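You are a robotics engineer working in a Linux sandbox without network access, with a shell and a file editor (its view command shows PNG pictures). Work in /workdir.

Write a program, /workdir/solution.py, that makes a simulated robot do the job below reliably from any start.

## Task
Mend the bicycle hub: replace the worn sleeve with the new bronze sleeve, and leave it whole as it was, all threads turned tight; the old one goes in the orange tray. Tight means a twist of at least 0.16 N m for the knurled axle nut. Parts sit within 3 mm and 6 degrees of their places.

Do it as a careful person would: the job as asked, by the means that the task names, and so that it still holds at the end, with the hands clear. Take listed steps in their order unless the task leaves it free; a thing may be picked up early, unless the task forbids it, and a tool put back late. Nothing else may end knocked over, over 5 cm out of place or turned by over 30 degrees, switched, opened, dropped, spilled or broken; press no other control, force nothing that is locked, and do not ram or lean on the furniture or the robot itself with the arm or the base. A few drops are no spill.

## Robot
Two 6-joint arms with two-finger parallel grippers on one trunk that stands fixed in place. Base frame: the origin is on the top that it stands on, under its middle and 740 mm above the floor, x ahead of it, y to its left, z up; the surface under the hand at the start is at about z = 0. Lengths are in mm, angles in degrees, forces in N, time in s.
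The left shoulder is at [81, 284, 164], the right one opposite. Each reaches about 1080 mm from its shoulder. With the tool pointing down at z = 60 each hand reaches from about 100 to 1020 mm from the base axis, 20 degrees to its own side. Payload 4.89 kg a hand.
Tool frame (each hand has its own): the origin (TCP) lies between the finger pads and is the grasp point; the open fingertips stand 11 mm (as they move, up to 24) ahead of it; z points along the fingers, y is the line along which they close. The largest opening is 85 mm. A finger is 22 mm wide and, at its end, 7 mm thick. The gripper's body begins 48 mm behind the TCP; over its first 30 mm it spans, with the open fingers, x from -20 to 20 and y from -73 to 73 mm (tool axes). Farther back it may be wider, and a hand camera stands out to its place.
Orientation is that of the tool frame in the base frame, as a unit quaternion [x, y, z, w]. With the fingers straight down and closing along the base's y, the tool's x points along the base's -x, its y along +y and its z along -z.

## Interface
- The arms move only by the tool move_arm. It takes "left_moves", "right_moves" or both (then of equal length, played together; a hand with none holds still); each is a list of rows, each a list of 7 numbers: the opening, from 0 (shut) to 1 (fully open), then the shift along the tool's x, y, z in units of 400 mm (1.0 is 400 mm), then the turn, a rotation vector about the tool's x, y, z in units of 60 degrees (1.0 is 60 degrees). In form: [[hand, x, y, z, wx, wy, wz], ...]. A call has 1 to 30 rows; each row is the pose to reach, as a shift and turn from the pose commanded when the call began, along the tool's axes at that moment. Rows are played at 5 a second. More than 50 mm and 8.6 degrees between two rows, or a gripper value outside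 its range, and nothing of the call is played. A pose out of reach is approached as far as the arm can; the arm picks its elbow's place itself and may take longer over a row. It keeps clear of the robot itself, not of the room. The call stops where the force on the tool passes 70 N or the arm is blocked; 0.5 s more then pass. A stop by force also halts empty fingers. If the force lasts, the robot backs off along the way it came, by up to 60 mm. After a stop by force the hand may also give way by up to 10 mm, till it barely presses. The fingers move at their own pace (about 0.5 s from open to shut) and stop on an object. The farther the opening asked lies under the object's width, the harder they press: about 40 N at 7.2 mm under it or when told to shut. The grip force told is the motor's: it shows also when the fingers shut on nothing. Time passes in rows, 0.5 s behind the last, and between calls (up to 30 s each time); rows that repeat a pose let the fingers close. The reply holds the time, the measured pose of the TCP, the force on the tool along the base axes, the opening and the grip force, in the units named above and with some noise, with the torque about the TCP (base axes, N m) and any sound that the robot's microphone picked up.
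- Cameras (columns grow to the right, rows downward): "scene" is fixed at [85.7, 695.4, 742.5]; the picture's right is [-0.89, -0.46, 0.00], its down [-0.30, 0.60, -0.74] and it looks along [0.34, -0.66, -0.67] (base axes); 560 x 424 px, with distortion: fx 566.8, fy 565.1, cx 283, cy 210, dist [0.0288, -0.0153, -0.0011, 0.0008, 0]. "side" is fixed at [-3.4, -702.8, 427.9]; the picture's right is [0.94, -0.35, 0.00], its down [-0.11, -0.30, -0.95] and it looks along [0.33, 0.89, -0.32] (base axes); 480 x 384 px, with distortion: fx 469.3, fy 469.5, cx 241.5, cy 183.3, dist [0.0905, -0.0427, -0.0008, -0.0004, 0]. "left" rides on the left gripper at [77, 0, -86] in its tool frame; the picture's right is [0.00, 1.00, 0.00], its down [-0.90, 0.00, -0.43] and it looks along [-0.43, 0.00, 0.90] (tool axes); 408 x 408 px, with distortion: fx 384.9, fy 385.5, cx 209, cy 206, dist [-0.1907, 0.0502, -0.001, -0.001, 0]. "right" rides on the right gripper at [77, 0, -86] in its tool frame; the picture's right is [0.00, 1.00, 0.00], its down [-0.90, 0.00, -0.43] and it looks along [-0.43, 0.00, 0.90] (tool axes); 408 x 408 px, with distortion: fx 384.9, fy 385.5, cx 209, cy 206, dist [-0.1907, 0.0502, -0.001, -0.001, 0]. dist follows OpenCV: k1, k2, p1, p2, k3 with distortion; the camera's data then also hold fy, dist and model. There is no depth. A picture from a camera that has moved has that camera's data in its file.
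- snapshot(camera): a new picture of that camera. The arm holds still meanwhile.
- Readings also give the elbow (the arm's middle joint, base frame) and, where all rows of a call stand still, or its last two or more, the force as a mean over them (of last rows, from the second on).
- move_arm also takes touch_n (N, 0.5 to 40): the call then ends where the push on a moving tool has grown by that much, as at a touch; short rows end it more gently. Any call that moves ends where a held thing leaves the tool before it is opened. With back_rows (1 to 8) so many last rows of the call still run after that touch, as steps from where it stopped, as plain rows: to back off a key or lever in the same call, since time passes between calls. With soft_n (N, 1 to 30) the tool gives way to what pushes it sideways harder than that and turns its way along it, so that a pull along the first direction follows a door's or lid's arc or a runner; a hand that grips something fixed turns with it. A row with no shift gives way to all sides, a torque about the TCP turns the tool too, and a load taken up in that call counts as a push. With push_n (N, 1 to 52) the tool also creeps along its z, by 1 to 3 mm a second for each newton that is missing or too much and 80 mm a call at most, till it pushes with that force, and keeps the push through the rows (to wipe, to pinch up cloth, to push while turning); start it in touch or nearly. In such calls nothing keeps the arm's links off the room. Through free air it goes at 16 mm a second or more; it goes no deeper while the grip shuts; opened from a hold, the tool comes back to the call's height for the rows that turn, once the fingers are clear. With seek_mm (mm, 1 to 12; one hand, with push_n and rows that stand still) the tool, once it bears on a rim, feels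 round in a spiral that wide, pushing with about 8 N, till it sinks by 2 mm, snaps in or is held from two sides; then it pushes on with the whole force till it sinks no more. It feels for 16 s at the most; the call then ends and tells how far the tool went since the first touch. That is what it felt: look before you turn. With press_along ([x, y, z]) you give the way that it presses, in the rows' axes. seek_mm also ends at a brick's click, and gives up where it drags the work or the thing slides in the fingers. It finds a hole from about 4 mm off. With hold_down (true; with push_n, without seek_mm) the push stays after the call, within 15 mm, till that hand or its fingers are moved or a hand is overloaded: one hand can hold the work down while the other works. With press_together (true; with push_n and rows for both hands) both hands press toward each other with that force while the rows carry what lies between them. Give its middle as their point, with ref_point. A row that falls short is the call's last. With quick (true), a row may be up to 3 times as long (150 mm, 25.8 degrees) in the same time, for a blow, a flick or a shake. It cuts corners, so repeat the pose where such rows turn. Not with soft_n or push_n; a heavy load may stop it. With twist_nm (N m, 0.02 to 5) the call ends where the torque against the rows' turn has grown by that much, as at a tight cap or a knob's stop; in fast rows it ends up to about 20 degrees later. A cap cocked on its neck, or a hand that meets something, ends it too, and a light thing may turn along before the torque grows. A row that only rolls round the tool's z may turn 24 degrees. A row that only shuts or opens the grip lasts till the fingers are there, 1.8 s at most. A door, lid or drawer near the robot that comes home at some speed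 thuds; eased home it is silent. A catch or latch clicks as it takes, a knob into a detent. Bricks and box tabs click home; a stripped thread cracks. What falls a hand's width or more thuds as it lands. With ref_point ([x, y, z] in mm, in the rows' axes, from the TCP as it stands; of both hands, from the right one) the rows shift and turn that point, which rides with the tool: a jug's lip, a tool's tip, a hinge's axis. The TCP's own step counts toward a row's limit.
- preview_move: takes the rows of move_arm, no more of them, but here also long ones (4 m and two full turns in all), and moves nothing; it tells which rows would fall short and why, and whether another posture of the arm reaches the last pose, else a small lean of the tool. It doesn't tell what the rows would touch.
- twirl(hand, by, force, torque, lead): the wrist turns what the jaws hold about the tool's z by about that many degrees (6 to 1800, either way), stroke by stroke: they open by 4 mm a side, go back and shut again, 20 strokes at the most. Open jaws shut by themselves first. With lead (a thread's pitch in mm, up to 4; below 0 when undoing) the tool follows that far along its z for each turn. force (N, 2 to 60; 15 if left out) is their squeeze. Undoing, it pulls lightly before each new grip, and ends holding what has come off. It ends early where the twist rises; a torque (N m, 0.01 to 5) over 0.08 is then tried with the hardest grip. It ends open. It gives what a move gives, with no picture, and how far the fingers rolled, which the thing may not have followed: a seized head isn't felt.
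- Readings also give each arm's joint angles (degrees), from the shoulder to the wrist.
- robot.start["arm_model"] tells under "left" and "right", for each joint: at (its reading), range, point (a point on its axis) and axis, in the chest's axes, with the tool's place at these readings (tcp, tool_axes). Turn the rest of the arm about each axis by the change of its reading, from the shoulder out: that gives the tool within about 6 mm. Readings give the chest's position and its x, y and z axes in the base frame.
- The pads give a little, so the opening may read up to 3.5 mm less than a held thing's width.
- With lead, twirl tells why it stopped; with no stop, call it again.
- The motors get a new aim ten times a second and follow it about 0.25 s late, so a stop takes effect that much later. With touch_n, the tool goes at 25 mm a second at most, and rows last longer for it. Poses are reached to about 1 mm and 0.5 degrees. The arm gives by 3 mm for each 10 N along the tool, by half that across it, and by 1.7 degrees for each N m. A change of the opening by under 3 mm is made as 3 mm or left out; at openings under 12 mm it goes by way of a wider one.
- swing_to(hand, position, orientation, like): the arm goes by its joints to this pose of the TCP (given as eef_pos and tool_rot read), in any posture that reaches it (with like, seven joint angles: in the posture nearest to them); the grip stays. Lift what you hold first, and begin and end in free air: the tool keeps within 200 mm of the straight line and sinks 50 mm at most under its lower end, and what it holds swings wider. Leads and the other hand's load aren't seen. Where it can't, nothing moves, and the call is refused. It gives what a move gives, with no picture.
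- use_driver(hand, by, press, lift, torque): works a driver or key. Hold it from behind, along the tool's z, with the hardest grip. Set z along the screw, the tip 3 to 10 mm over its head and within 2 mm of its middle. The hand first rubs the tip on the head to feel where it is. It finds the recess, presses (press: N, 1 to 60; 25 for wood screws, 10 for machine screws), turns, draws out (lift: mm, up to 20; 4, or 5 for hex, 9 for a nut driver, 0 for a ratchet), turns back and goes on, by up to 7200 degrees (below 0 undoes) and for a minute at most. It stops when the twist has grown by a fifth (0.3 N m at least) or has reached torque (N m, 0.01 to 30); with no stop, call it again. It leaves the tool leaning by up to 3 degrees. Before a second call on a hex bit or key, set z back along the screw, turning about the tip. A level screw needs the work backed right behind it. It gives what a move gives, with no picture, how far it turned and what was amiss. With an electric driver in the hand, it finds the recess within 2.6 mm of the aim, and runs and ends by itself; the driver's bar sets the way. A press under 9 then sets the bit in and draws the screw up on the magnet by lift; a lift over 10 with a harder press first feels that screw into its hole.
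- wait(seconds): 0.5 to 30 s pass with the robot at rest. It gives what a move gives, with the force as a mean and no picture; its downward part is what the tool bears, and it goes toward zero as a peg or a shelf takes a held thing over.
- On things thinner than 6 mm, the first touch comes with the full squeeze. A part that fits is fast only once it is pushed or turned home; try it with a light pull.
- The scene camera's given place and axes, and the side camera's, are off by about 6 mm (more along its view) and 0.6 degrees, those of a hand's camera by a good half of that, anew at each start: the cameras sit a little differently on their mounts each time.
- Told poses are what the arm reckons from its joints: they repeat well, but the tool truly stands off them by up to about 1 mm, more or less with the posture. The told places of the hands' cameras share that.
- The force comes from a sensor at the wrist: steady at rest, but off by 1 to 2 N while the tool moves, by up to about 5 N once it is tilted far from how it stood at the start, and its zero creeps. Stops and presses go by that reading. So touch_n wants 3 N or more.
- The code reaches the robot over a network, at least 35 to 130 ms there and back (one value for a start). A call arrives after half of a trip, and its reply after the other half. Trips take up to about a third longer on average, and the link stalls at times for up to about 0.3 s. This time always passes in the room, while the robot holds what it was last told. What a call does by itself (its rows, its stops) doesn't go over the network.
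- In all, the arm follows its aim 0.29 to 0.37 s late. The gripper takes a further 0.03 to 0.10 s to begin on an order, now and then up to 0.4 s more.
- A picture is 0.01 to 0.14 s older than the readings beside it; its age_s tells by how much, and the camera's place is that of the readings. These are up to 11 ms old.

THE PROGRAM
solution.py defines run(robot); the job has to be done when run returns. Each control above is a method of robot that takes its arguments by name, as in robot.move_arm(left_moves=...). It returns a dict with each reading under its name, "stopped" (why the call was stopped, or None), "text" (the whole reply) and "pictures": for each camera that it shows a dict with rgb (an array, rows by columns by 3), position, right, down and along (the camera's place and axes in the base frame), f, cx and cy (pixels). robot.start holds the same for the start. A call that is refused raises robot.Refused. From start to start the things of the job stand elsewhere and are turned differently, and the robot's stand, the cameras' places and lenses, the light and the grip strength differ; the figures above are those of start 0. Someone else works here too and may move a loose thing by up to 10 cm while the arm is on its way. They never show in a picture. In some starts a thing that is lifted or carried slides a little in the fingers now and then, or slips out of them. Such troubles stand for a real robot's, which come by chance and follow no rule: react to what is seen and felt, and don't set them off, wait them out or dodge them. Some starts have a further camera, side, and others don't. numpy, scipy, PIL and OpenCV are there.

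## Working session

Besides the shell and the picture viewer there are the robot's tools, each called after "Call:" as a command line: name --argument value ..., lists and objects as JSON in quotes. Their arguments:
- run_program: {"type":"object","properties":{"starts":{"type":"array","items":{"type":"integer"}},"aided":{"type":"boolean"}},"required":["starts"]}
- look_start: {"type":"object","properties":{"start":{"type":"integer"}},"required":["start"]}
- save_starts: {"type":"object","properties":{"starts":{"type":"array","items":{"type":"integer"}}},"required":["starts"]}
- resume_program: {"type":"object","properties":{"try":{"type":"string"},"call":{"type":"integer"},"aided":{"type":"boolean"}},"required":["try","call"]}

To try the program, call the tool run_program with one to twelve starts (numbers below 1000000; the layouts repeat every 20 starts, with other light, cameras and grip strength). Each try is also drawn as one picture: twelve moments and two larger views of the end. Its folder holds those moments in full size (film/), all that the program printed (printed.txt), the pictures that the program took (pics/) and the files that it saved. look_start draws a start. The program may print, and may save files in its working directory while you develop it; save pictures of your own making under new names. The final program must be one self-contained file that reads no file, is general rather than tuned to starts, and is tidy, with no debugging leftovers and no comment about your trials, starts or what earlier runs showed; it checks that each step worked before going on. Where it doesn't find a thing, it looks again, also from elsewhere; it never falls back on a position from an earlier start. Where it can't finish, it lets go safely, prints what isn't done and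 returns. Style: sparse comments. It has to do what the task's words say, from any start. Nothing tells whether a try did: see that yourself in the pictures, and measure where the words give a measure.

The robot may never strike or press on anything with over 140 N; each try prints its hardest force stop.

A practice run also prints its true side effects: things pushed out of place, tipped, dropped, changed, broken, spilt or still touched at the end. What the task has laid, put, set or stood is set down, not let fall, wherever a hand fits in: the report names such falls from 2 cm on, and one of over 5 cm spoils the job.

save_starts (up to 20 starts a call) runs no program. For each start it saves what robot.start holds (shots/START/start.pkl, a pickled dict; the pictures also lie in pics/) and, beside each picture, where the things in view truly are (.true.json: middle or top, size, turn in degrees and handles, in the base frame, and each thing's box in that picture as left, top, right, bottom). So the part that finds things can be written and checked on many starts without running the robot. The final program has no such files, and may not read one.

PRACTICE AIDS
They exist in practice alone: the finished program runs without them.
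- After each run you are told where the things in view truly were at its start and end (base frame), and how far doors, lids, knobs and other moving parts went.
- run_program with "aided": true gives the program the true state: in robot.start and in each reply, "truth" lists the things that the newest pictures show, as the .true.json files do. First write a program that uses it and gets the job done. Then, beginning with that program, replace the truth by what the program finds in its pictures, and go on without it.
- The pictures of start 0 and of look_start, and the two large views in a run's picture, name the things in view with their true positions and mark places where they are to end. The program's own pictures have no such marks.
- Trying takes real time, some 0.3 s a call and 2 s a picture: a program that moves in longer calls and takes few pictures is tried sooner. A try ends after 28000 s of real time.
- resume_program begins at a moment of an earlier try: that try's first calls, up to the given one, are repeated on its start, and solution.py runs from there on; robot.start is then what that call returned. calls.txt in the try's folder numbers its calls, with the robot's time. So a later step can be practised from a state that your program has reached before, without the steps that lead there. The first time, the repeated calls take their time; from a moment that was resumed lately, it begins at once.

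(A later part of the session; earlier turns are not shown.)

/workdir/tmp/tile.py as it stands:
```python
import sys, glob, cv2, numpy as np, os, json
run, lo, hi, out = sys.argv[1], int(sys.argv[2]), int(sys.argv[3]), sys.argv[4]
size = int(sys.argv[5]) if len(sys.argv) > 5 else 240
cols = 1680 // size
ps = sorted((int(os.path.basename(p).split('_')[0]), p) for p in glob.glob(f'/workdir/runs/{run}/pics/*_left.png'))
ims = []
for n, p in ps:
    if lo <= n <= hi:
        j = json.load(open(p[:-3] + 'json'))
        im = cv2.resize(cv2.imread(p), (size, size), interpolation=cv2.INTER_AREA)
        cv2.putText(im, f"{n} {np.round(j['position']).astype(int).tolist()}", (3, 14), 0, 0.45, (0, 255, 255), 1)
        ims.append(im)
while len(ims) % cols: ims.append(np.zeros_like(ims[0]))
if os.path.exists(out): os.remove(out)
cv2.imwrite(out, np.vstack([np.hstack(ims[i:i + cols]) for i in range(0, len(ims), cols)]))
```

```bash
cd /workdir && export OMP_NUM_THREADS=1 OPENBLAS_NUM_THREADS=1; rm -f tmp/a.png tmp/b.png; python tmp/tile.py 034_start142 230 420 tmp/a.png 210; python tmp/tile.py 034_start145 100 420 tmp/b.png 168; sed -n 130,300p runs/034_start145/calls.txt | awk '{printf "%s:%s:%s ", $1,$2,substr($4,1,1)}'; cat runs/034_start145/printed.txt
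```

```text
130:218.2:m 131:219.3:m 132:219.4:s 133:222.4:m 134:224.3:m 135:224.4:s 136:224.9:p 137:225.3:p 138:226.7:m 139:230.1:m 140:232.9:m 141:237.0:m 142:238.2:m 143:240.0:m 144:240.4:p 145:242.2:m 146:244.8:m 147:246.5:m 148:246.6:s 149:249.5:m 150:251.4:m 151:251.5:s 152:252.1:p 153:252.5:p 154:254.7:m 155:258.9:m 156:261.7:m 157:265.8:m 158:267.0:m 159:268.8:m 160:268.9:p 161:269.1:p 162:271.9:m 163:274.7:m 164:274.8:s 165:275.5:p 166:280.0:m 167:281.8:m 168:285.0:m 169:285.1:s 170:287.9:m 171:289.8:m 172:289.9:s 173:290.4:p 174:291.0:p 175:293.0:m 176:298.2:m 177:300.8:m 178:300.9:s 179:304.9:m 180:306.1:m 181:307.9:m 182:308.0:p 183:308.1:p 184:311.1:m 185:312.7:m 186:312.8:s 187:314.7:p 188:314.9:p 189:318.8:m 190:320.5:m 191:325.9:m 192:326.0:s 193:327.3:m 194:329.9:m 195:331.8:m 196:331.8:s 197:332.5:p 198:334.3:m 199:337.3:m 200:337.4:s 201:339.0:m 202:343.8:m 203:347.7:m 204:348.9:m 205:350.7:m 206:350.8:s 207:351.2:p 208:351.5:p 209:352.6:m 210:355.7:m 211:358.8:m 212:358.8:s 213:360.3:m 214:362.9:m 215:365.0:m 216:365.1:s 217:366.0:p 218:367.6:m 219:371.5:m 220:371.6:s 221:373.4:m 222:378.2:m 223:382.9:m 224:384.1:m 225:385.9:m 226:386.0:s 227:386.7:p 228:386.9:p 229:388.1:m 230:391.1:m 231:396.4:m 232:396.5:s 233:397.9:m 234:400.5:m 235:402.6:m 236:402.7:s 237:403.4:p 238:405.1:m 239:407.7:m 240:407.8:p 241:407.9:p 242:409.9:m 243:411.4:m 244:411.6:s 245:411.7:p 246:411.9:p 247:414.9:m 248:416.9:m 249:421.6:m 250:421.7:s 251:421.8:p 252:422.0:p 253:423.0:m 254:426.6:m 255:427.7:m 256:427.8:s 257:430.9:p 258:431.0:p 259:432.0:m 260:434.2:m 261:436.9:m 262:436.9:s 263:438.4:m 264:440.9:m 265:442.8:m 266:442.9:s 267:443.6:p 268:445.2:m 269:448.6:m 270:448.7:s 271:450.4:m 272:454.9:m 273:456.1:m 274:457.9:m 275:457.9:s 276:458.6:p 277:458.8:p 278:459.8:m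 279:462.6:m 280:467.8:m 281:467.9:s 282:469.4:m 283:472.0:m 284:473.2:m 285:473.3:s 286:474.0:p 287:475.6:m 288:479.0:m 289:479.1:s 290:480.8:m 291:484.4:m 292:485.6:m 293:487.3:m 294:487.4:s 295:488.1:p 296:488.3:p 297:491.1:m 298:496.8:m 299:496.9:s 300:498.3:m the bearing slipped out of the fingers; trying again
The hub is mended and the worn sleeve is in the tray.
```

View /workdir/tmp/a.png

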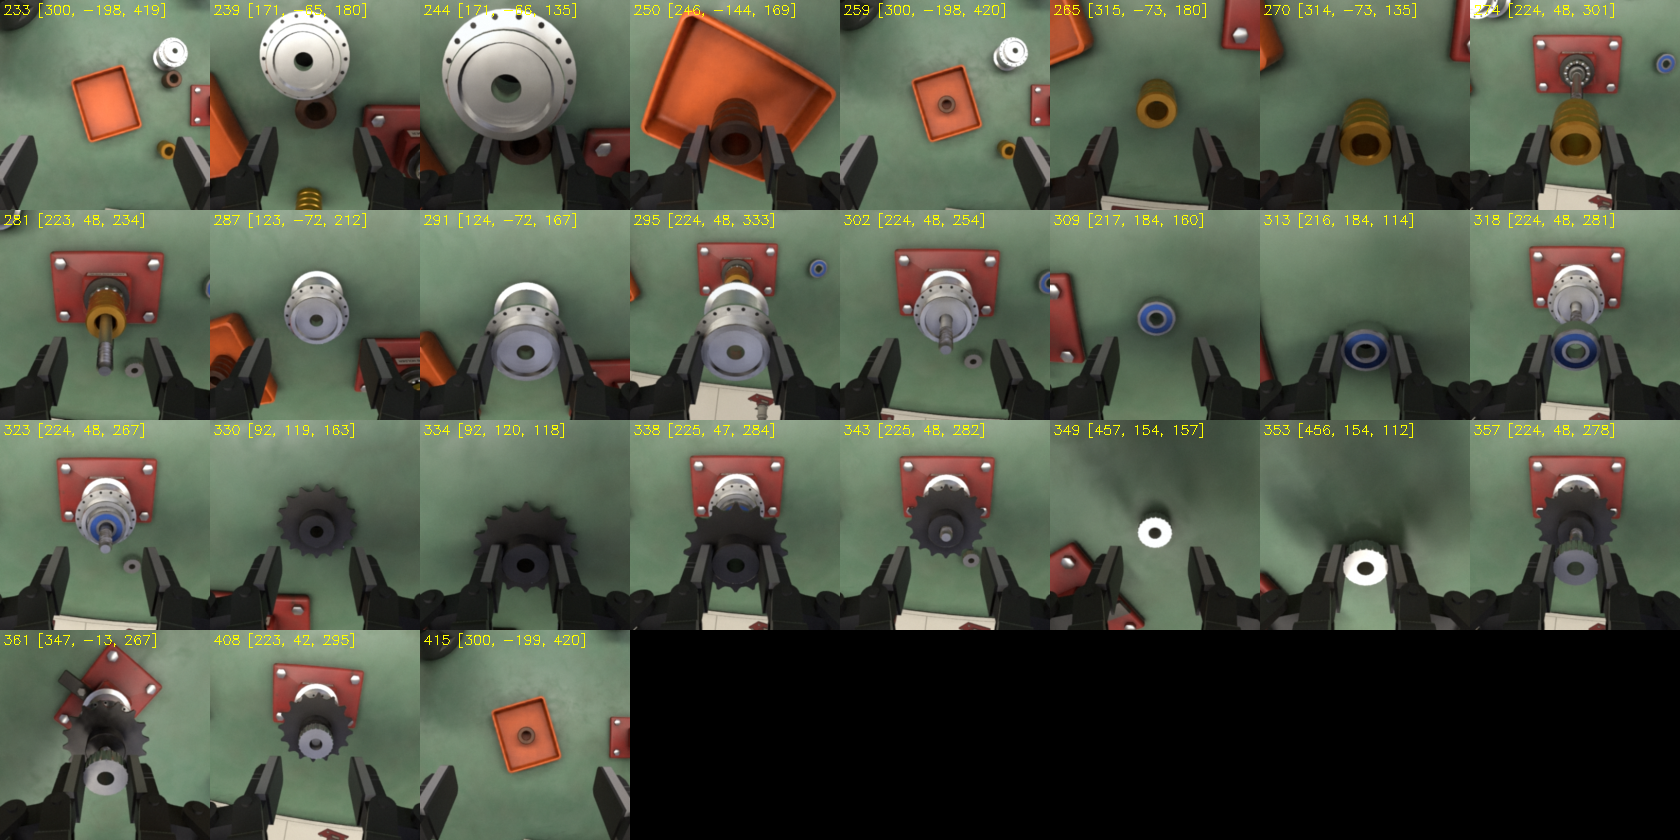

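View /workdir/tmp/b.png

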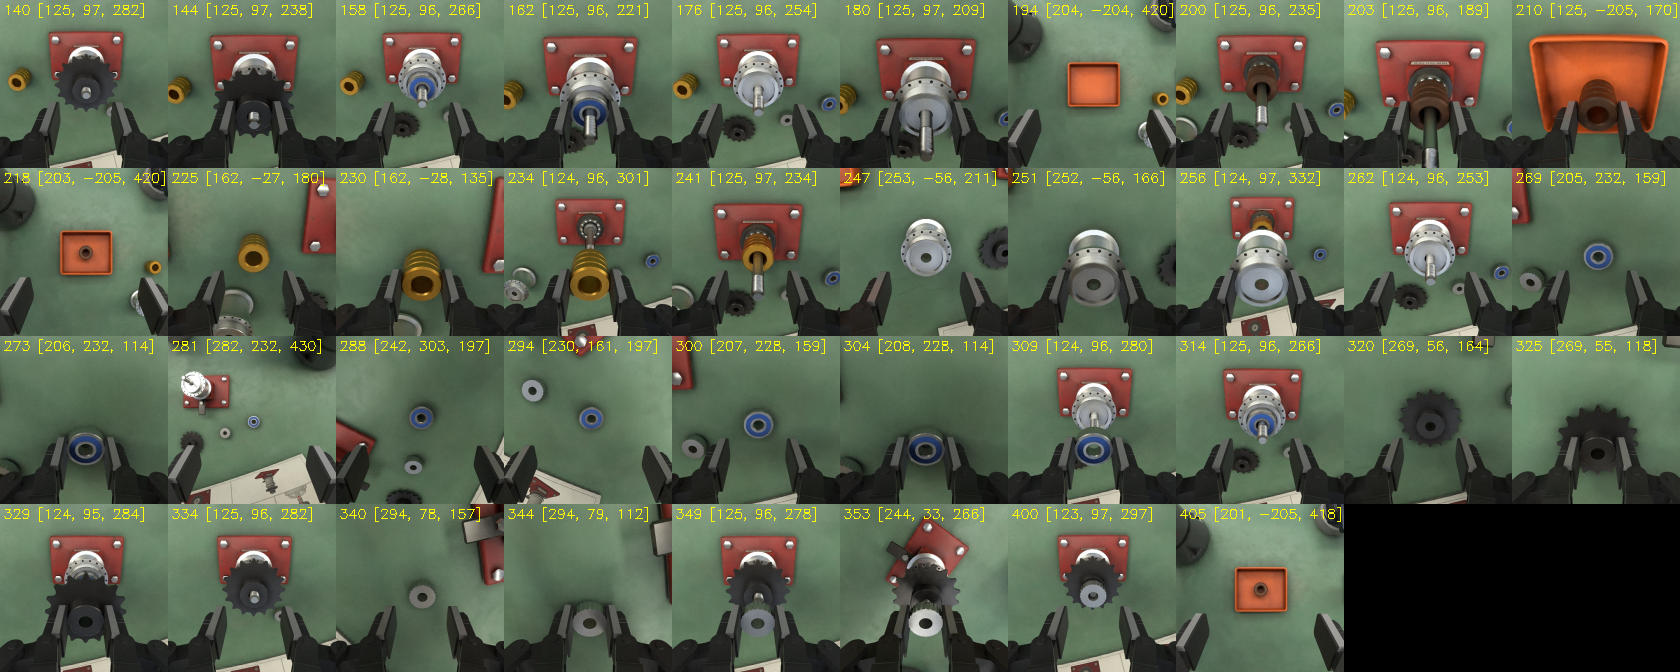

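```bash
cd /workdir && cp solution.py tmp/solution_final.py && md5sum solution.py && cat > solution.py <<'E'
def run(robot):
    print(robot.start['text'])
    print(robot.wait(seconds=1)['text'])
E
```

```text
dce9efbcc7bd0d53ae1ccff760f935da  solution.py
```

Call:
resume_program --try "034_start145" --call 284

```text
start 145: the program ran to its end; ended at 475 s after 1 calls; force stops 1, the hardest at 70 N; side effects: coaster sprocket is still touched; picture: runs/035_start145/film.png
truly, at the start (base frame, mm): bronze sleeve middle [238.0, -28.0, 18.0], turned -180.0 degrees; hub shell middle [200.0, 97.0, 76.0], turned -90.0 degrees; sprocket middle [200.0, 97.0, 129.0], turned -90.0 degrees; knurled axle nut middle [200.0, 97.0, 147.0], turned -90.0 degrees; orange tray top [200.0, -203.0, 4.0], turned -90.0 degrees; hub leaflet middle [533.0, 199.0, 133.0], turned -70.0 degrees
truly, at the end (base frame, mm): bronze sleeve middle [201.0, 97.0, 72.0], turned 180.0 degrees; hub shell middle [200.0, 96.0, 76.0], turned -90.0 degrees; sealed bearing middle [200.0, 96.0, 113.0], turned -90.0 degrees; sprocket middle [344.0, 56.0, 10.0], turned -90.0 degrees; knurled axle nut middle [313.0, 153.0, 8.0], turned 14.0 degrees; worn sleeve middle [200.0, -204.0, 22.0], turned -90.0 degrees; orange tray top [200.0, -203.0, 4.0], turned -90.0 degrees; hub leaflet middle [533.0, 199.0, 133.0], turned -70.0 degrees; orange tray middle [200.0, -203.0, 15.0], turned -90.0 degrees; puncture kit middle [120.0, -930.0, 8.0], turned -6.0 degrees; valve box middle [250.0, -930.0, 8.0], turned 5.0 degrees
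t: 473.2
left_eef_pos: [345.3, 56.0, 32.2]
left_tool_rot: [-0.002, 1.0, 0.0, -0.001]
left_force: [-0.3, 1.2, 1.4]
left_mean force: [-0.24, 1.11, 1.54]
left_ft_torque: [-0.13, -0.04, 0.0]
left_gripper_width: 29.3
left_grip_force: 35.3
left_joint angles: [35.1, 13.0, 0.0, 127.9, 140.8, 90.0, 35.2]
left_elbow: [133.9, 360.2, 578.0]
right_eef_pos: [100.3, -914.8, 429.9]
right_tool_rot: [0.766, 0.643, 0.003, -0.001]
right_force: [0.2, 0.3, 0.4]
right_mean force: [0.37, 0.36, 0.32]
right_ft_torque: [-0.04, 0.02, 0.01]
right_gripper_width: 85.1
right_grip_force: 0.0
right_joint angles: [-101.1, -0.5, 0.0, 78.3, 77.5, 89.9, -1.1]
right_elbow: [68.1, -417.0, 589.0]
left joints allow a turn about the tool's z of: [210.0, -140.0]
chest position: [0.2, -0.2, 163.8]
chest axes: [[1.0, 0.0, 0.0], [0.0, 1.0, 0.0], [0.0, 0.0, 1.0]]
stops so far: 1, the hardest at 70 N
t: 474.8
left_eef_pos: [345.3, 56.0, 32.2]
left_tool_rot: [-0.002, 1.0, 0.0, -0.001]
left_force: [0.0, 1.0, 1.5]
left_mean force: [-0.36, 1.07, 1.54]
left_ft_torque: [-0.13, 0.02, 0.01]
left_gripper_width: 29.3
left_grip_force: 34.4
left_joint angles: [35.1, 13.0, 0.0, 127.9, 140.8, 90.0, 35.2]
left_elbow: [133.9, 360.2, 578.0]
right_eef_pos: [100.3, -914.8, 429.9]
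right_tool_rot: [0.766, 0.643, 0.003, -0.001]
right_force: [0.3, 0.2, 0.2]
right_mean force: [0.33, 0.38, 0.35]
right_ft_torque: [-0.04, 0.04, 0.0]
right_gripper_width: 85.1
right_grip_force: 0.0
right_joint angles: [-101.1, -0.5, 0.0, 78.3, 77.5, 89.9, -1.1]
right_elbow: [68.1, -417.0, 589.0]
chest position: [0.2, -0.2, 163.8]
chest axes: [[1.0, 0.0, 0.0], [0.0, 1.0, 0.0], [0.0, 0.0, 1.0]]
stops so far: 1, the hardest at 70 N
```

```bash
cd /workdir && cp tmp/solution_final.py solution.py && md5sum solution.py
```

```text
dce9efbcc7bd0d53ae1ccff760f935da  solution.py
```

```bash
cd /workdir && cat > solution.py <<'E'
def run(robot):
    print(robot.start['stopped'])
    print('\n'.join(l for l in robot.start['text'].split('\n') if not l.startswith(('right', 'chest'))))
E
```

```text
(no output)
```

Call:
resume_program --try "034_start145" --call 235

```text
start 145: the program ran to its end; ended at 403 s after 0 calls; force stops 1, the hardest at 70 N; side effects: coaster bearing is still touched; picture: runs/036_start145/film.png
truly, at the start (base frame, mm): bronze sleeve middle [238.0, -28.0, 18.0], turned -180.0 degrees; hub shell middle [200.0, 97.0, 76.0], turned -90.0 degrees; sprocket middle [200.0, 97.0, 129.0], turned -90.0 degrees; knurled axle nut middle [200.0, 97.0, 147.0], turned -90.0 degrees; orange tray top [200.0, -203.0, 4.0], turned -90.0 degrees; hub leaflet middle [533.0, 199.0, 133.0], turned -70.0 degrees
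truly, at the end (base frame, mm): bronze sleeve middle [201.0, 97.0, 72.0], turned 180.0 degrees; hub shell middle [200.0, 96.0, 76.0], turned -90.0 degrees; sealed bearing middle [281.0, 232.0, 6.0], turned -90.0 degrees; sprocket middle [344.0, 56.0, 10.0], turned -90.0 degrees; knurled axle nut middle [313.0, 153.0, 8.0], turned 14.0 degrees; worn sleeve middle [200.0, -204.0, 22.0], turned -90.0 degrees; orange tray top [200.0, -203.0, 4.0], turned -90.0 degrees; hub leaflet middle [533.0, 199.0, 133.0], turned -70.0 degrees; puncture kit middle [120.0, -930.0, 8.0], turned -6.0 degrees; orange tray middle [200.0, -203.0, 15.0], turned -90.0 degrees; valve box middle [250.0, -930.0, 8.0], turned 5.0 degrees
None
t: 402.6
left_eef_pos: [282.2, 232.3, 28.8]
left_tool_rot: [0.0, 1.0, 0.0, 0.0]
left_force: [0.3, 0.2, 0.0]
left_mean force: [0.33, 0.4, 0.58]
left_ft_torque: [-0.05, 0.04, -0.01]
left_gripper_width: 31.2
left_grip_force: 35.3
left_joint angles: [12.7, -11.0, 0.0, 153.4, 142.3, 90.0, 12.7]
left_elbow: [-21.1, 431.2, 581.0]
left joints allow a turn about the tool's z of: [180.0, -160.0]
stops so far: 1, the hardest at 70 N
```

```bash
cd /workdir && cp tmp/solution_final.py solution.py && md5sum solution.py; sed -n 1,129p runs/034_start145/calls.txt | awk '{printf "%s:%s:%s ", $1,$2,substr($4,1,1)}'
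```

```text
dce9efbcc7bd0d53ae1ccff760f935da  solution.py
1:1.2:m 2:6.0:m 3:9.0:m 4:10.6:m 5:10.7:p 6:10.8:p 7:13.9:m 8:14.0:s 9:14.2:p 10:14.3:p 11:17.5:m 12:17.6:s 13:17.7:p 14:17.8:p 15:20.8:m 16:20.9:s 17:21.0:p 18:21.1:p 19:21.2:p 20:24.4:m 21:24.5:s 22:28.4:p 23:28.5:p 24:32.5:m 25:33.7:m 26:33.8:s 27:34.0:p 28:34.1:p 29:36.3:m 30:36.4:s 31:36.5:p 32:36.6:p 33:39.6:m 34:41.2:m 35:42.4:m 36:42.5:s 37:42.6:p 38:42.7:p 39:47.5:m 40:50.7:m 41:50.8:s 42:50.9:p 43:51.0:p 44:53.8:m 45:53.9:s 46:54.0:p 47:54.1:p 48:57.1:m 49:57.2:s 50:66.0:p 51:66.1:p 52:69.3:m 53:73.4:m 54:73.5:s 55:73.7:p 56:73.8:p 57:74.8:m 58:78.4:m 59:79.4:m 60:79.5:s 61:81.2:p 62:83.0:m 63:85.2:m 64:85.3:s 65:88.5:m 66:89.7:m 67:89.8:s 68:91.2:m 69:93.8:m 70:95.0:m 71:98.8:m 72:100.0:m 73:103.8:m 74:104.9:m 75:108.7:m 76:109.9:m 77:113.7:m 78:114.9:m 79:118.7:m 80:119.8:m 81:123.7:m 82:124.8:m 83:128.8:m 84:130.0:m 85:133.8:m 86:135.0:m 87:138.8:m 88:140.0:m 89:141.6:m 90:142.6:m 91:143.8:m 92:147.6:m 93:148.7:m 94:152.5:m 95:153.7:m 96:155.3:m 97:156.3:m 98:157.5:m 99:161.3:m 100:162.5:m 101:166.2:m 102:167.4:m 103:169.0:m 104:170.4:m 105:172.9:m 106:173.2:p 107:173.5:p 108:177.8:m 109:180.6:m 110:184.7:m 111:185.9:m 112:187.7:m 113:188.1:p 114:190.3:m 115:193.1:m 116:193.2:s 117:196.3:m 118:198.2:m 119:198.3:s 120:198.8:p 121:199.2:p 122:200.6:m 123:204.2:m 124:207.0:m 125:210.5:m 126:211.7:m 127:213.5:m 128:213.8:p 129:215.6:m 
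```

```bash
cd /workdir && cat > solution.py <<'E'
def run(robot):
    print(robot.start['stopped'])
    print('\n'.join(l for l in robot.start['text'].split('\n') if not l.startswith(('right', 'chest', 'left_joint', 'left_elbow', 'left joints'))))
E
```

```text
(no output)
```

Call:
resume_program --try "034_start145" --call 134

```text
start 145: the program ran to its end; ended at 224 s after 0 calls; force stops 0; side effects: coaster bearing is still touched; picture: runs/037_start145/film.png
truly, at the start (base frame, mm): bronze sleeve middle [238.0, -28.0, 18.0], turned -180.0 degrees; hub shell middle [200.0, 97.0, 76.0], turned -90.0 degrees; sprocket middle [200.0, 97.0, 129.0], turned -90.0 degrees; knurled axle nut middle [200.0, 97.0, 147.0], turned -90.0 degrees; orange tray top [200.0, -203.0, 4.0], turned -90.0 degrees; hub leaflet middle [533.0, 199.0, 133.0], turned -70.0 degrees
truly, at the end (base frame, mm): bronze sleeve middle [238.0, -28.0, 18.0], turned -180.0 degrees; hub shell middle [200.0, 97.0, 76.0], turned -90.0 degrees; sealed bearing middle [200.0, 97.0, 113.0], turned -90.0 degrees; sprocket middle [344.0, 56.0, 10.0], turned -90.0 degrees; knurled axle nut middle [313.0, 153.0, 8.0], turned 14.0 degrees; orange tray top [200.0, -203.0, 4.0], turned -90.0 degrees; orange tray middle [200.0, -203.0, 15.0], turned -90.0 degrees; hub leaflet middle [533.0, 199.0, 133.0], turned -70.0 degrees; puncture kit middle [120.0, -930.0, 8.0], turned -6.0 degrees; valve box middle [250.0, -930.0, 8.0], turned 5.0 degrees
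None
t: 224.3
left_eef_pos: [201.6, 96.7, 135.7]
left_tool_rot: [0.002, 1.0, 0.0, 0.0]
left_force: [-0.7, 0.3, 0.5]
left_mean force: [-0.46, 0.46, 0.59]
left_ft_torque: [-0.06, -0.1, 0.0]
left_gripper_width: 31.2
left_grip_force: 35.1
```

```bash
cd /workdir && cp solution.py tmp/probe.py && cp tmp/solution_final.py solution.py && md5sum solution.py
```

```text
dce9efbcc7bd0d53ae1ccff760f935da  solution.py
```

```bash
cd /workdir && cp tmp/probe.py solution.py
```

```text
(no output)
```

Call:
resume_program --try "034_start145" --call 195

```text
start 145: the program ran to its end; ended at 332 s after 0 calls; force stops 1, the hardest at 70 N; side effects: coaster sleeve is still touched; picture: runs/038_start145/film.png
truly, at the start (base frame, mm): bronze sleeve middle [238.0, -28.0, 18.0], turned -180.0 degrees; hub shell middle [200.0, 97.0, 76.0], turned -90.0 degrees; sprocket middle [200.0, 97.0, 129.0], turned -90.0 degrees; knurled axle nut middle [200.0, 97.0, 147.0], turned -90.0 degrees; orange tray top [200.0, -203.0, 4.0], turned -90.0 degrees; hub leaflet middle [533.0, 199.0, 133.0], turned -70.0 degrees
truly, at the end (base frame, mm): bronze sleeve middle [238.0, -28.0, 18.0], turned -180.0 degrees; hub shell middle [328.0, -56.0, 34.0], turned -90.0 degrees; sealed bearing middle [281.0, 232.0, 6.0], turned -90.0 degrees; sprocket middle [344.0, 56.0, 10.0], turned -90.0 degrees; knurled axle nut middle [313.0, 153.0, 8.0], turned 14.0 degrees; worn sleeve middle [200.0, -204.0, 22.0], turned -90.0 degrees; orange tray top [200.0, -203.0, 4.0], turned -90.0 degrees; orange tray middle [200.0, -203.0, 15.0], turned -90.0 degrees; hub leaflet middle [533.0, 199.0, 133.0], turned -70.0 degrees; puncture kit middle [120.0, -930.0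, 8.0], turned -6.0 degrees; valve box middle [250.0, -930.0, 8.0], turned 5.0 degrees
None
t: 331.8
left_eef_pos: [238.5, -27.8, 49.5]
left_tool_rot: [0.0, 1.0, -0.001, 0.0]
left_force: [-0.2, -0.3, 0.5]
left_mean force: [-0.52, 0.08, 0.6]
left_ft_torque: [0.01, -0.05, 0.0]
left_gripper_width: 33.1
left_grip_force: 35.3
stops so far: 1, the hardest at 70 N
```

```bash
cd /workdir && cp tmp/solution_final.py solution.py && md5sum solution.py; grep -n "def touches" -A22 solution.py; grep -n "def release" -A16 solution.py
```

```text
dce9efbcc7bd0d53ae1ccff760f935da  solution.py
934:    def touches(self, pos, step, force):
935-        return not self.move(lambda: self.arm.line(pos, step, touch_n=force))
936-
937-    def reaches(self, poses):
938-        return self.arm.reaches([REST, poses[0]], poses[1:])
939-
940-    def clear_heights(self, way, lowest, width):
941-        heights = np.array(lowest, float)
942-        while True:
943-            gaps = self.gaps([(at(p, z), r) for (p, r), z in zip(way, heights)], width, in_transit=True)
944-            tight = (gaps < 11) & (heights < 360)
945-            if not tight.any():
946-                return heights
947-            heights += 7 * tight
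948-
949-    def route(self, pos, rot, width):
950-        """Poses from above the hand to above a pose, each as high as the things below it demand.
951-        A load goes round the trunk in a wider bow rather than high up."""
952-        arm = self.arm
953-        direct = [(arm.pos, arm.rot)] + arm.arc((arm.pos, arm.rot), (pos, rot), 20)
954-        if self.held:
955-            lowest = [80 + max(self.held.offset[2] + self.held.part.shape.height / 2, 25)] * len(direct)
956-        else:
1001:    def release(self):
1002-        self.arm.jaws(self.held.width + 16)
1003-        self.held = None
1004-        self.line(self.arm.pos - self.arm.rot.apply(Z) * STAND_OFF, 10)
1005-
1006-    def back_off(self):
1007-        if not self.held and self.arm.width > 5:
1008-            self.arm.jaws(self.arm.width + 10)
1009-        self.arm.line(at(self.arm.pos, np.clip(self.arm.pos[2] + 70, 215, 500)), 12)
1010-
1011-    def park_idle_arm(self):
1012-        arm = self.idle_arm
1013-        arm.line(at(arm.pos, 430))
1014-        if not arm.follow(arm.arc((arm.pos, arm.rot), (arm.base + [40, -495, 430], orient(-100)))):
1015-            raise GiveUp('the right arm could not move aside')
1016-
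1017-    # Seeing
```

```bash
cd /workdir && cp tmp/probe.py solution.py
```

```text
(no output)
```

Call:
resume_program --try "034_start145" --call 171

```text
start 145: the program ran to its end; ended at 290 s after 0 calls; force stops 1, the hardest at 70 N; side effects: coaster sleeve old is still touched; picture: runs/039_start145/film.png
truly, at the start (base frame, mm): bronze sleeve middle [238.0, -28.0, 18.0], turned -180.0 degrees; hub shell middle [200.0, 97.0, 76.0], turned -90.0 degrees; sprocket middle [200.0, 97.0, 129.0], turned -90.0 degrees; knurled axle nut middle [200.0, 97.0, 147.0], turned -90.0 degrees; orange tray top [200.0, -203.0, 4.0], turned -90.0 degrees; hub leaflet middle [533.0, 199.0, 133.0], turned -70.0 degrees
truly, at the end (base frame, mm): ball ring middle [200.0, 97.0, 47.0], turned -90.0 degrees; bronze sleeve middle [238.0, -28.0, 18.0], turned -180.0 degrees; hub shell middle [328.0, -56.0, 34.0], turned -90.0 degrees; sealed bearing middle [281.0, 232.0, 6.0], turned -90.0 degrees; sprocket middle [344.0, 56.0, 10.0], turned -90.0 degrees; knurled axle nut middle [313.0, 153.0, 8.0], turned 14.0 degrees; worn sleeve middle [200.0, 97.0, 72.0], turned -90.0 degrees; orange tray top [200.0, -203.0, 4.0], turned -90.0 degrees; orange tray middle [200.0, -203.0, 15.0], turned -90.0 degrees; hub leaflet middle [533.0, 199.0, 133.0], turned -70.0 degrees; puncture kit middle [120.0, -930.0, 8.0], turned -6.0 degrees; valve box middle [250.0, -930.0, 8.0], turned 5.0 degrees
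None
t: 289.8
left_eef_pos: [201.7, 96.8, 103.4]
left_tool_rot: [0.0, 1.0, 0.001, 0.0]
left_force: [-0.8, 0.4, 0.7]
left_mean force: [-0.82, 0.3, 0.81]
left_ft_torque: [-0.09, -0.12, 0.01]
left_gripper_width: 33.1
left_grip_force: 35.3
stops so far: 1, the hardest at 70 N
```

Call:
resume_program --try "034_start145" --call 150

```text
start 145: the program ran to its end; ended at 251 s after 0 calls; force stops 1, the hardest at 70 N; side effects: coaster shell is still touched; picture: runs/040_start145/film.png
truly, at the start (base frame, mm): bronze sleeve middle [238.0, -28.0, 18.0], turned -180.0 degrees; hub shell middle [200.0, 97.0, 76.0], turned -90.0 degrees; sprocket middle [200.0, 97.0, 129.0], turned -90.0 degrees; knurled axle nut middle [200.0, 97.0, 147.0], turned -90.0 degrees; orange tray top [200.0, -203.0, 4.0], turned -90.0 degrees; hub leaflet middle [533.0, 199.0, 133.0], turned -70.0 degrees
truly, at the end (base frame, mm): bronze sleeve middle [238.0, -28.0, 18.0], turned -180.0 degrees; hub shell middle [200.0, 97.0, 76.0], turned -90.0 degrees; sealed bearing middle [281.0, 232.0, 6.0], turned -90.0 degrees; sprocket middle [344.0, 56.0, 10.0], turned -90.0 degrees; knurled axle nut middle [313.0, 153.0, 8.0], turned 14.0 degrees; orange tray top [200.0, -203.0, 4.0], turned -90.0 degrees; orange tray middle [200.0, -203.0, 15.0], turned -90.0 degrees; hub leaflet middle [533.0, 199.0, 133.0], turned -70.0 degrees; puncture kit middle [120.0, -930.0, 8.0], turned -6.0 degrees; valve box middle [250.0, -930.0, 8.0], turned 5.0 degrees
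None
t: 251.4
left_eef_pos: [201.1, 96.8, 123.1]
left_tool_rot: [0.002, 1.0, 0.0, -0.001]
left_force: [-0.5, 1.3, 0.3]
left_mean force: [-0.55, 1.37, 0.48]
left_ft_torque: [-0.17, -0.07, 0.0]
left_gripper_width: 42.2
left_grip_force: 35.3
stops so far: 1, the hardest at 70 N
```

```bash
cd /workdir && cp tmp/solution_final.py solution.py && md5sum solution.py
```

```text
dce9efbcc7bd0d53ae1ccff760f935da  solution.py
```

```bash
cd /workdir && cp tmp/probe.py solution.py
```

```text
(no output)
```

Call:
resume_program --try "034_start145" --call 141

```text
start 145: the program ran to its end; ended at 237 s after 0 calls; force stops 1, the hardest at 70 N; side effects: coaster bearing is still touched; picture: runs/041_start145/film.png
truly, at the start (base frame, mm): bronze sleeve middle [238.0, -28.0, 18.0], turned -180.0 degrees; hub shell middle [200.0, 97.0, 76.0], turned -90.0 degrees; sprocket middle [200.0, 97.0, 129.0], turned -90.0 degrees; knurled axle nut middle [200.0, 97.0, 147.0], turned -90.0 degrees; orange tray top [200.0, -203.0, 4.0], turned -90.0 degrees; hub leaflet middle [533.0, 199.0, 133.0], turned -70.0 degrees
truly, at the end (base frame, mm): bronze sleeve middle [238.0, -28.0, 18.0], turned -180.0 degrees; hub shell middle [200.0, 97.0, 76.0], turned -90.0 degrees; sealed bearing middle [281.0, 232.0, 6.0], turned -90.0 degrees; sprocket middle [344.0, 56.0, 10.0], turned -90.0 degrees; knurled axle nut middle [313.0, 153.0, 8.0], turned 14.0 degrees; orange tray top [200.0, -203.0, 4.0], turned -90.0 degrees; hub leaflet middle [533.0, 199.0, 133.0], turned -70.0 degrees; puncture kit middle [120.0, -930.0, 8.0], turned -6.0 degrees; orange tray middle [200.0, -203.0, 15.0], turned -90.0 degrees; valve box middle [250.0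, -930.0, 8.0], turned 5.0 degrees
stopped in row 18 (left hand): the force on the tool passed its limit at 70 N (the readings are from after the stop); the commanded pose is now the measured one
t: 237.0
left_eef_pos: [282.2, 232.9, 28.6]
left_tool_rot: [0.002, 1.0, 0.001, -0.001]
left_force: [0.0, 0.0, 0.0]
left_ft_torque: [-0.01, -0.02, -0.01]
left_gripper_width: 31.2
left_grip_force: 34.9
stops so far: 1, the hardest at 70 N
stopped in row 18 (left hand): the force on the tool passed its limit at 70 N (the readings are from after the stop); the commanded pose is now the measured one
```

Call:
resume_program --try "034_start145" --call 142

```text
start 145: the program ran to its end; ended at 238 s after 0 calls; force stops 1, the hardest at 70 N; side effects: none; picture: runs/042_start145/film.png
truly, at the start (base frame, mm): bronze sleeve middle [238.0, -28.0, 18.0], turned -180.0 degrees; hub shell middle [200.0, 97.0, 76.0], turned -90.0 degrees; sprocket middle [200.0, 97.0, 129.0], turned -90.0 degrees; knurled axle nut middle [200.0, 97.0, 147.0], turned -90.0 degrees; orange tray top [200.0, -203.0, 4.0], turned -90.0 degrees; hub leaflet middle [533.0, 199.0, 133.0], turned -70.0 degrees
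truly, at the end (base frame, mm): bronze sleeve middle [238.0, -28.0, 18.0], turned -180.0 degrees; hub shell middle [200.0, 97.0, 76.0], turned -90.0 degrees; sealed bearing middle [281.0, 232.0, 6.0], turned -90.0 degrees; sprocket middle [344.0, 56.0, 10.0], turned -90.0 degrees; knurled axle nut middle [313.0, 153.0, 8.0], turned 14.0 degrees; orange tray top [200.0, -203.0, 4.0], turned -90.0 degrees; hub leaflet middle [533.0, 199.0, 133.0], turned -70.0 degrees; puncture kit middle [120.0, -930.0, 8.0], turned -6.0 degrees; orange tray middle [200.0, -203.0, 15.0], turned -90.0 degrees; valve box middle [250.0, -930.0, 8.0], turned 5.0 degrees
None
t: 238.2
left_eef_pos: [282.1, 232.9, 28.5]
left_tool_rot: [0.002, 1.0, 0.001, -0.001]
left_force: [0.2, -0.1, 0.3]
left_mean force: [-0.02, 0.08, 0.29]
left_ft_torque: [0.0, 0.03, 0.0]
left_gripper_width: 47.5
left_grip_force: 0.1
stops so far: 1, the hardest at 70 N
```

```bash
cd /workdir && cp tmp/solution_final.py solution.py && md5sum solution.py; sed -n 905,1000p solution.py
```

```text
dce9efbcc7bd0d53ae1ccff760f935da  solution.py
        spheres = hand_model(round(width))
        if in_transit and self.held:
            load = self.held.part.shape.placed(self.held.offset, self.held.axis)
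            spheres = np.concatenate([spheres, np.insert(load, 3, 0, axis=1)])
        points = np.array([[*(pos + rot.apply(spheres[:, :3])), *self.arm.wrist_joints(pos, rot)[0]]
                           for pos, rot in poses])
        radii = np.append(spheres[:, 3], [62] * 5)
        gaps = self.bench.distance(points, skip)
        if in_transit and self.bench.hub is not None:
            column = np.maximum(norm((points - self.bench.hub)[..., :2], axis=-1) - 25, points[..., 2] - AXLE_TOP - 4)
            gaps = np.minimum(gaps, np.minimum(column, points[..., 2] - 10))
        return np.where(points[..., 2] < radii, -1, gaps - radii).min(axis=1)

    def move(self, action):
        """Run a move, watching what the hand holds. False if it met something on the way."""
        for _ in range(3):
            arrived = action()
            if self.held and abs(self.arm.width - self.held.width) > 5:
                part = self.held.part
                self.last_seen[part], self.held = self.arm.tcp, None
                raise Slipped(f'the {part.name} slipped out of the fingers')
            if arrived or any(word in (self.arm.stopped or '') for word in ('force', 'blocked')):
                return arrived
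        return False

    def line(self, pos, step=25.0, **options):
        if not self.move(lambda: self.arm.line(pos, step, **options)):
            raise Blocked('the hand was stopped on its way')

    def touches(self, pos, step, force):
        return not self.move(lambda: self.arm.line(pos, step, touch_n=force))

    def reaches(self, poses):
        return self.arm.reaches([REST, poses[0]], poses[1:])

    def clear_heights(self, way, lowest, width):
        heights = np.array(lowest, float)
        while True:
            gaps = self.gaps([(at(p, z), r) for (p, r), z in zip(way, heights)], width, in_transit=True)
            tight = (gaps < 11) & (heights < 360)
            if not tight.any():
                return heights
            heights += 7 * tight

    def route(self, pos, rot, width):
        """Poses from above the hand to above a pose, each as high as the things below it demand.
        A load goes round the trunk in a wider bow rather than high up."""
        arm = self.arm
        direct = [(arm.pos, arm.rot)] + arm.arc((arm.pos, arm.rot), (pos, rot), 20)
        if self.held:
            lowest = [80 + max(self.held.offset[2] + self.held.part.shape.height / 2, 25)] * len(direct)
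        else:
            lowest = np.maximum([p[2] for p, _ in direct], np.clip(max(arm.pos[2], pos[2]), 120, 320))
        bow, options = np.sin(np.linspace(0, np.pi, len(direct))), []
        for reach in (0, 40, 80) if self.held else (0,):
            way = [(p + X * reach * share, r) for (p, r), share in zip(direct, bow)]
            options.append((self.clear_heights(way, lowest, width), way))
            if options[-1][0].max() < 250:
                break
        heights, way = min(options, key=lambda option: option[0].max() // 50)
        heights = maximum_filter1d(heights, 3)
        heights[[0, -1]] = np.maximum(heights[[0, -1]], [arm.pos[2], pos[2]])
        poses = [(at(way[0][0], heights[0]), arm.rot)]
        for (p, r), z in zip(way[1:], heights[1:]):
            count = int(norm(at(p, z) - poses[-1][0]) / 30) + 1
            poses += [(point, r) for point in np.linspace(poses[-1][0], at(p, z), count + 1)[1:]]
        return poses

    def travel(self, pos, rot, opening=0):
        """Go up as far as the things in between demand, across, and gently down."""
        arm, width = self.arm, max(self.arm.width, opening)
        way = self.route(pos, rot, width)
        if self.gaps(way, width).min() < 0 or not arm.reaches([], way[::-4][::-1]):
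            self.withdraw()
            way = self.route(pos, rot, width)
            if self.gaps(way, width).min() < 0:
                raise Blocked('there is no free way for the hand')
        if way[0][0][2] > arm.pos[2] + 0.5:
            self.line(way[0][0], 20)
        arm.opening = opening or arm.opening
        self.sweep(lambda: self.route(pos, rot, width)[1:])
        if arm.pos[2] > max(pos[2], 210) + 0.5 and not self.held:
            self.line(at(pos, max(pos[2], 210)), 20)
        if arm.pos[2] > pos[2] + 0.5:
            self.line(pos, 10, touch_n=10)

    def sweep(self, poses):
        if not self.move(lambda: self.arm.follow(poses())):
            self.stops += bool(self.arm.stopped)
            raise (Blocked if self.stops < 4 else GiveUp)('the hand was stopped on its way')

    def withdraw(self):
        arm = self.arm
        self.move(lambda: arm.line(at(arm.pos, max(arm.pos[2], 360)), 20))
        self.sweep(lambda: arm.arc((arm.pos, arm.rot), REST, 30))
```

```bash
cd /workdir && md5sum solution.py && cmp solution.py runs/034_start145/solution.py && echo same
```

```text
dce9efbcc7bd0d53ae1ccff760f935da  solution.py
same
```

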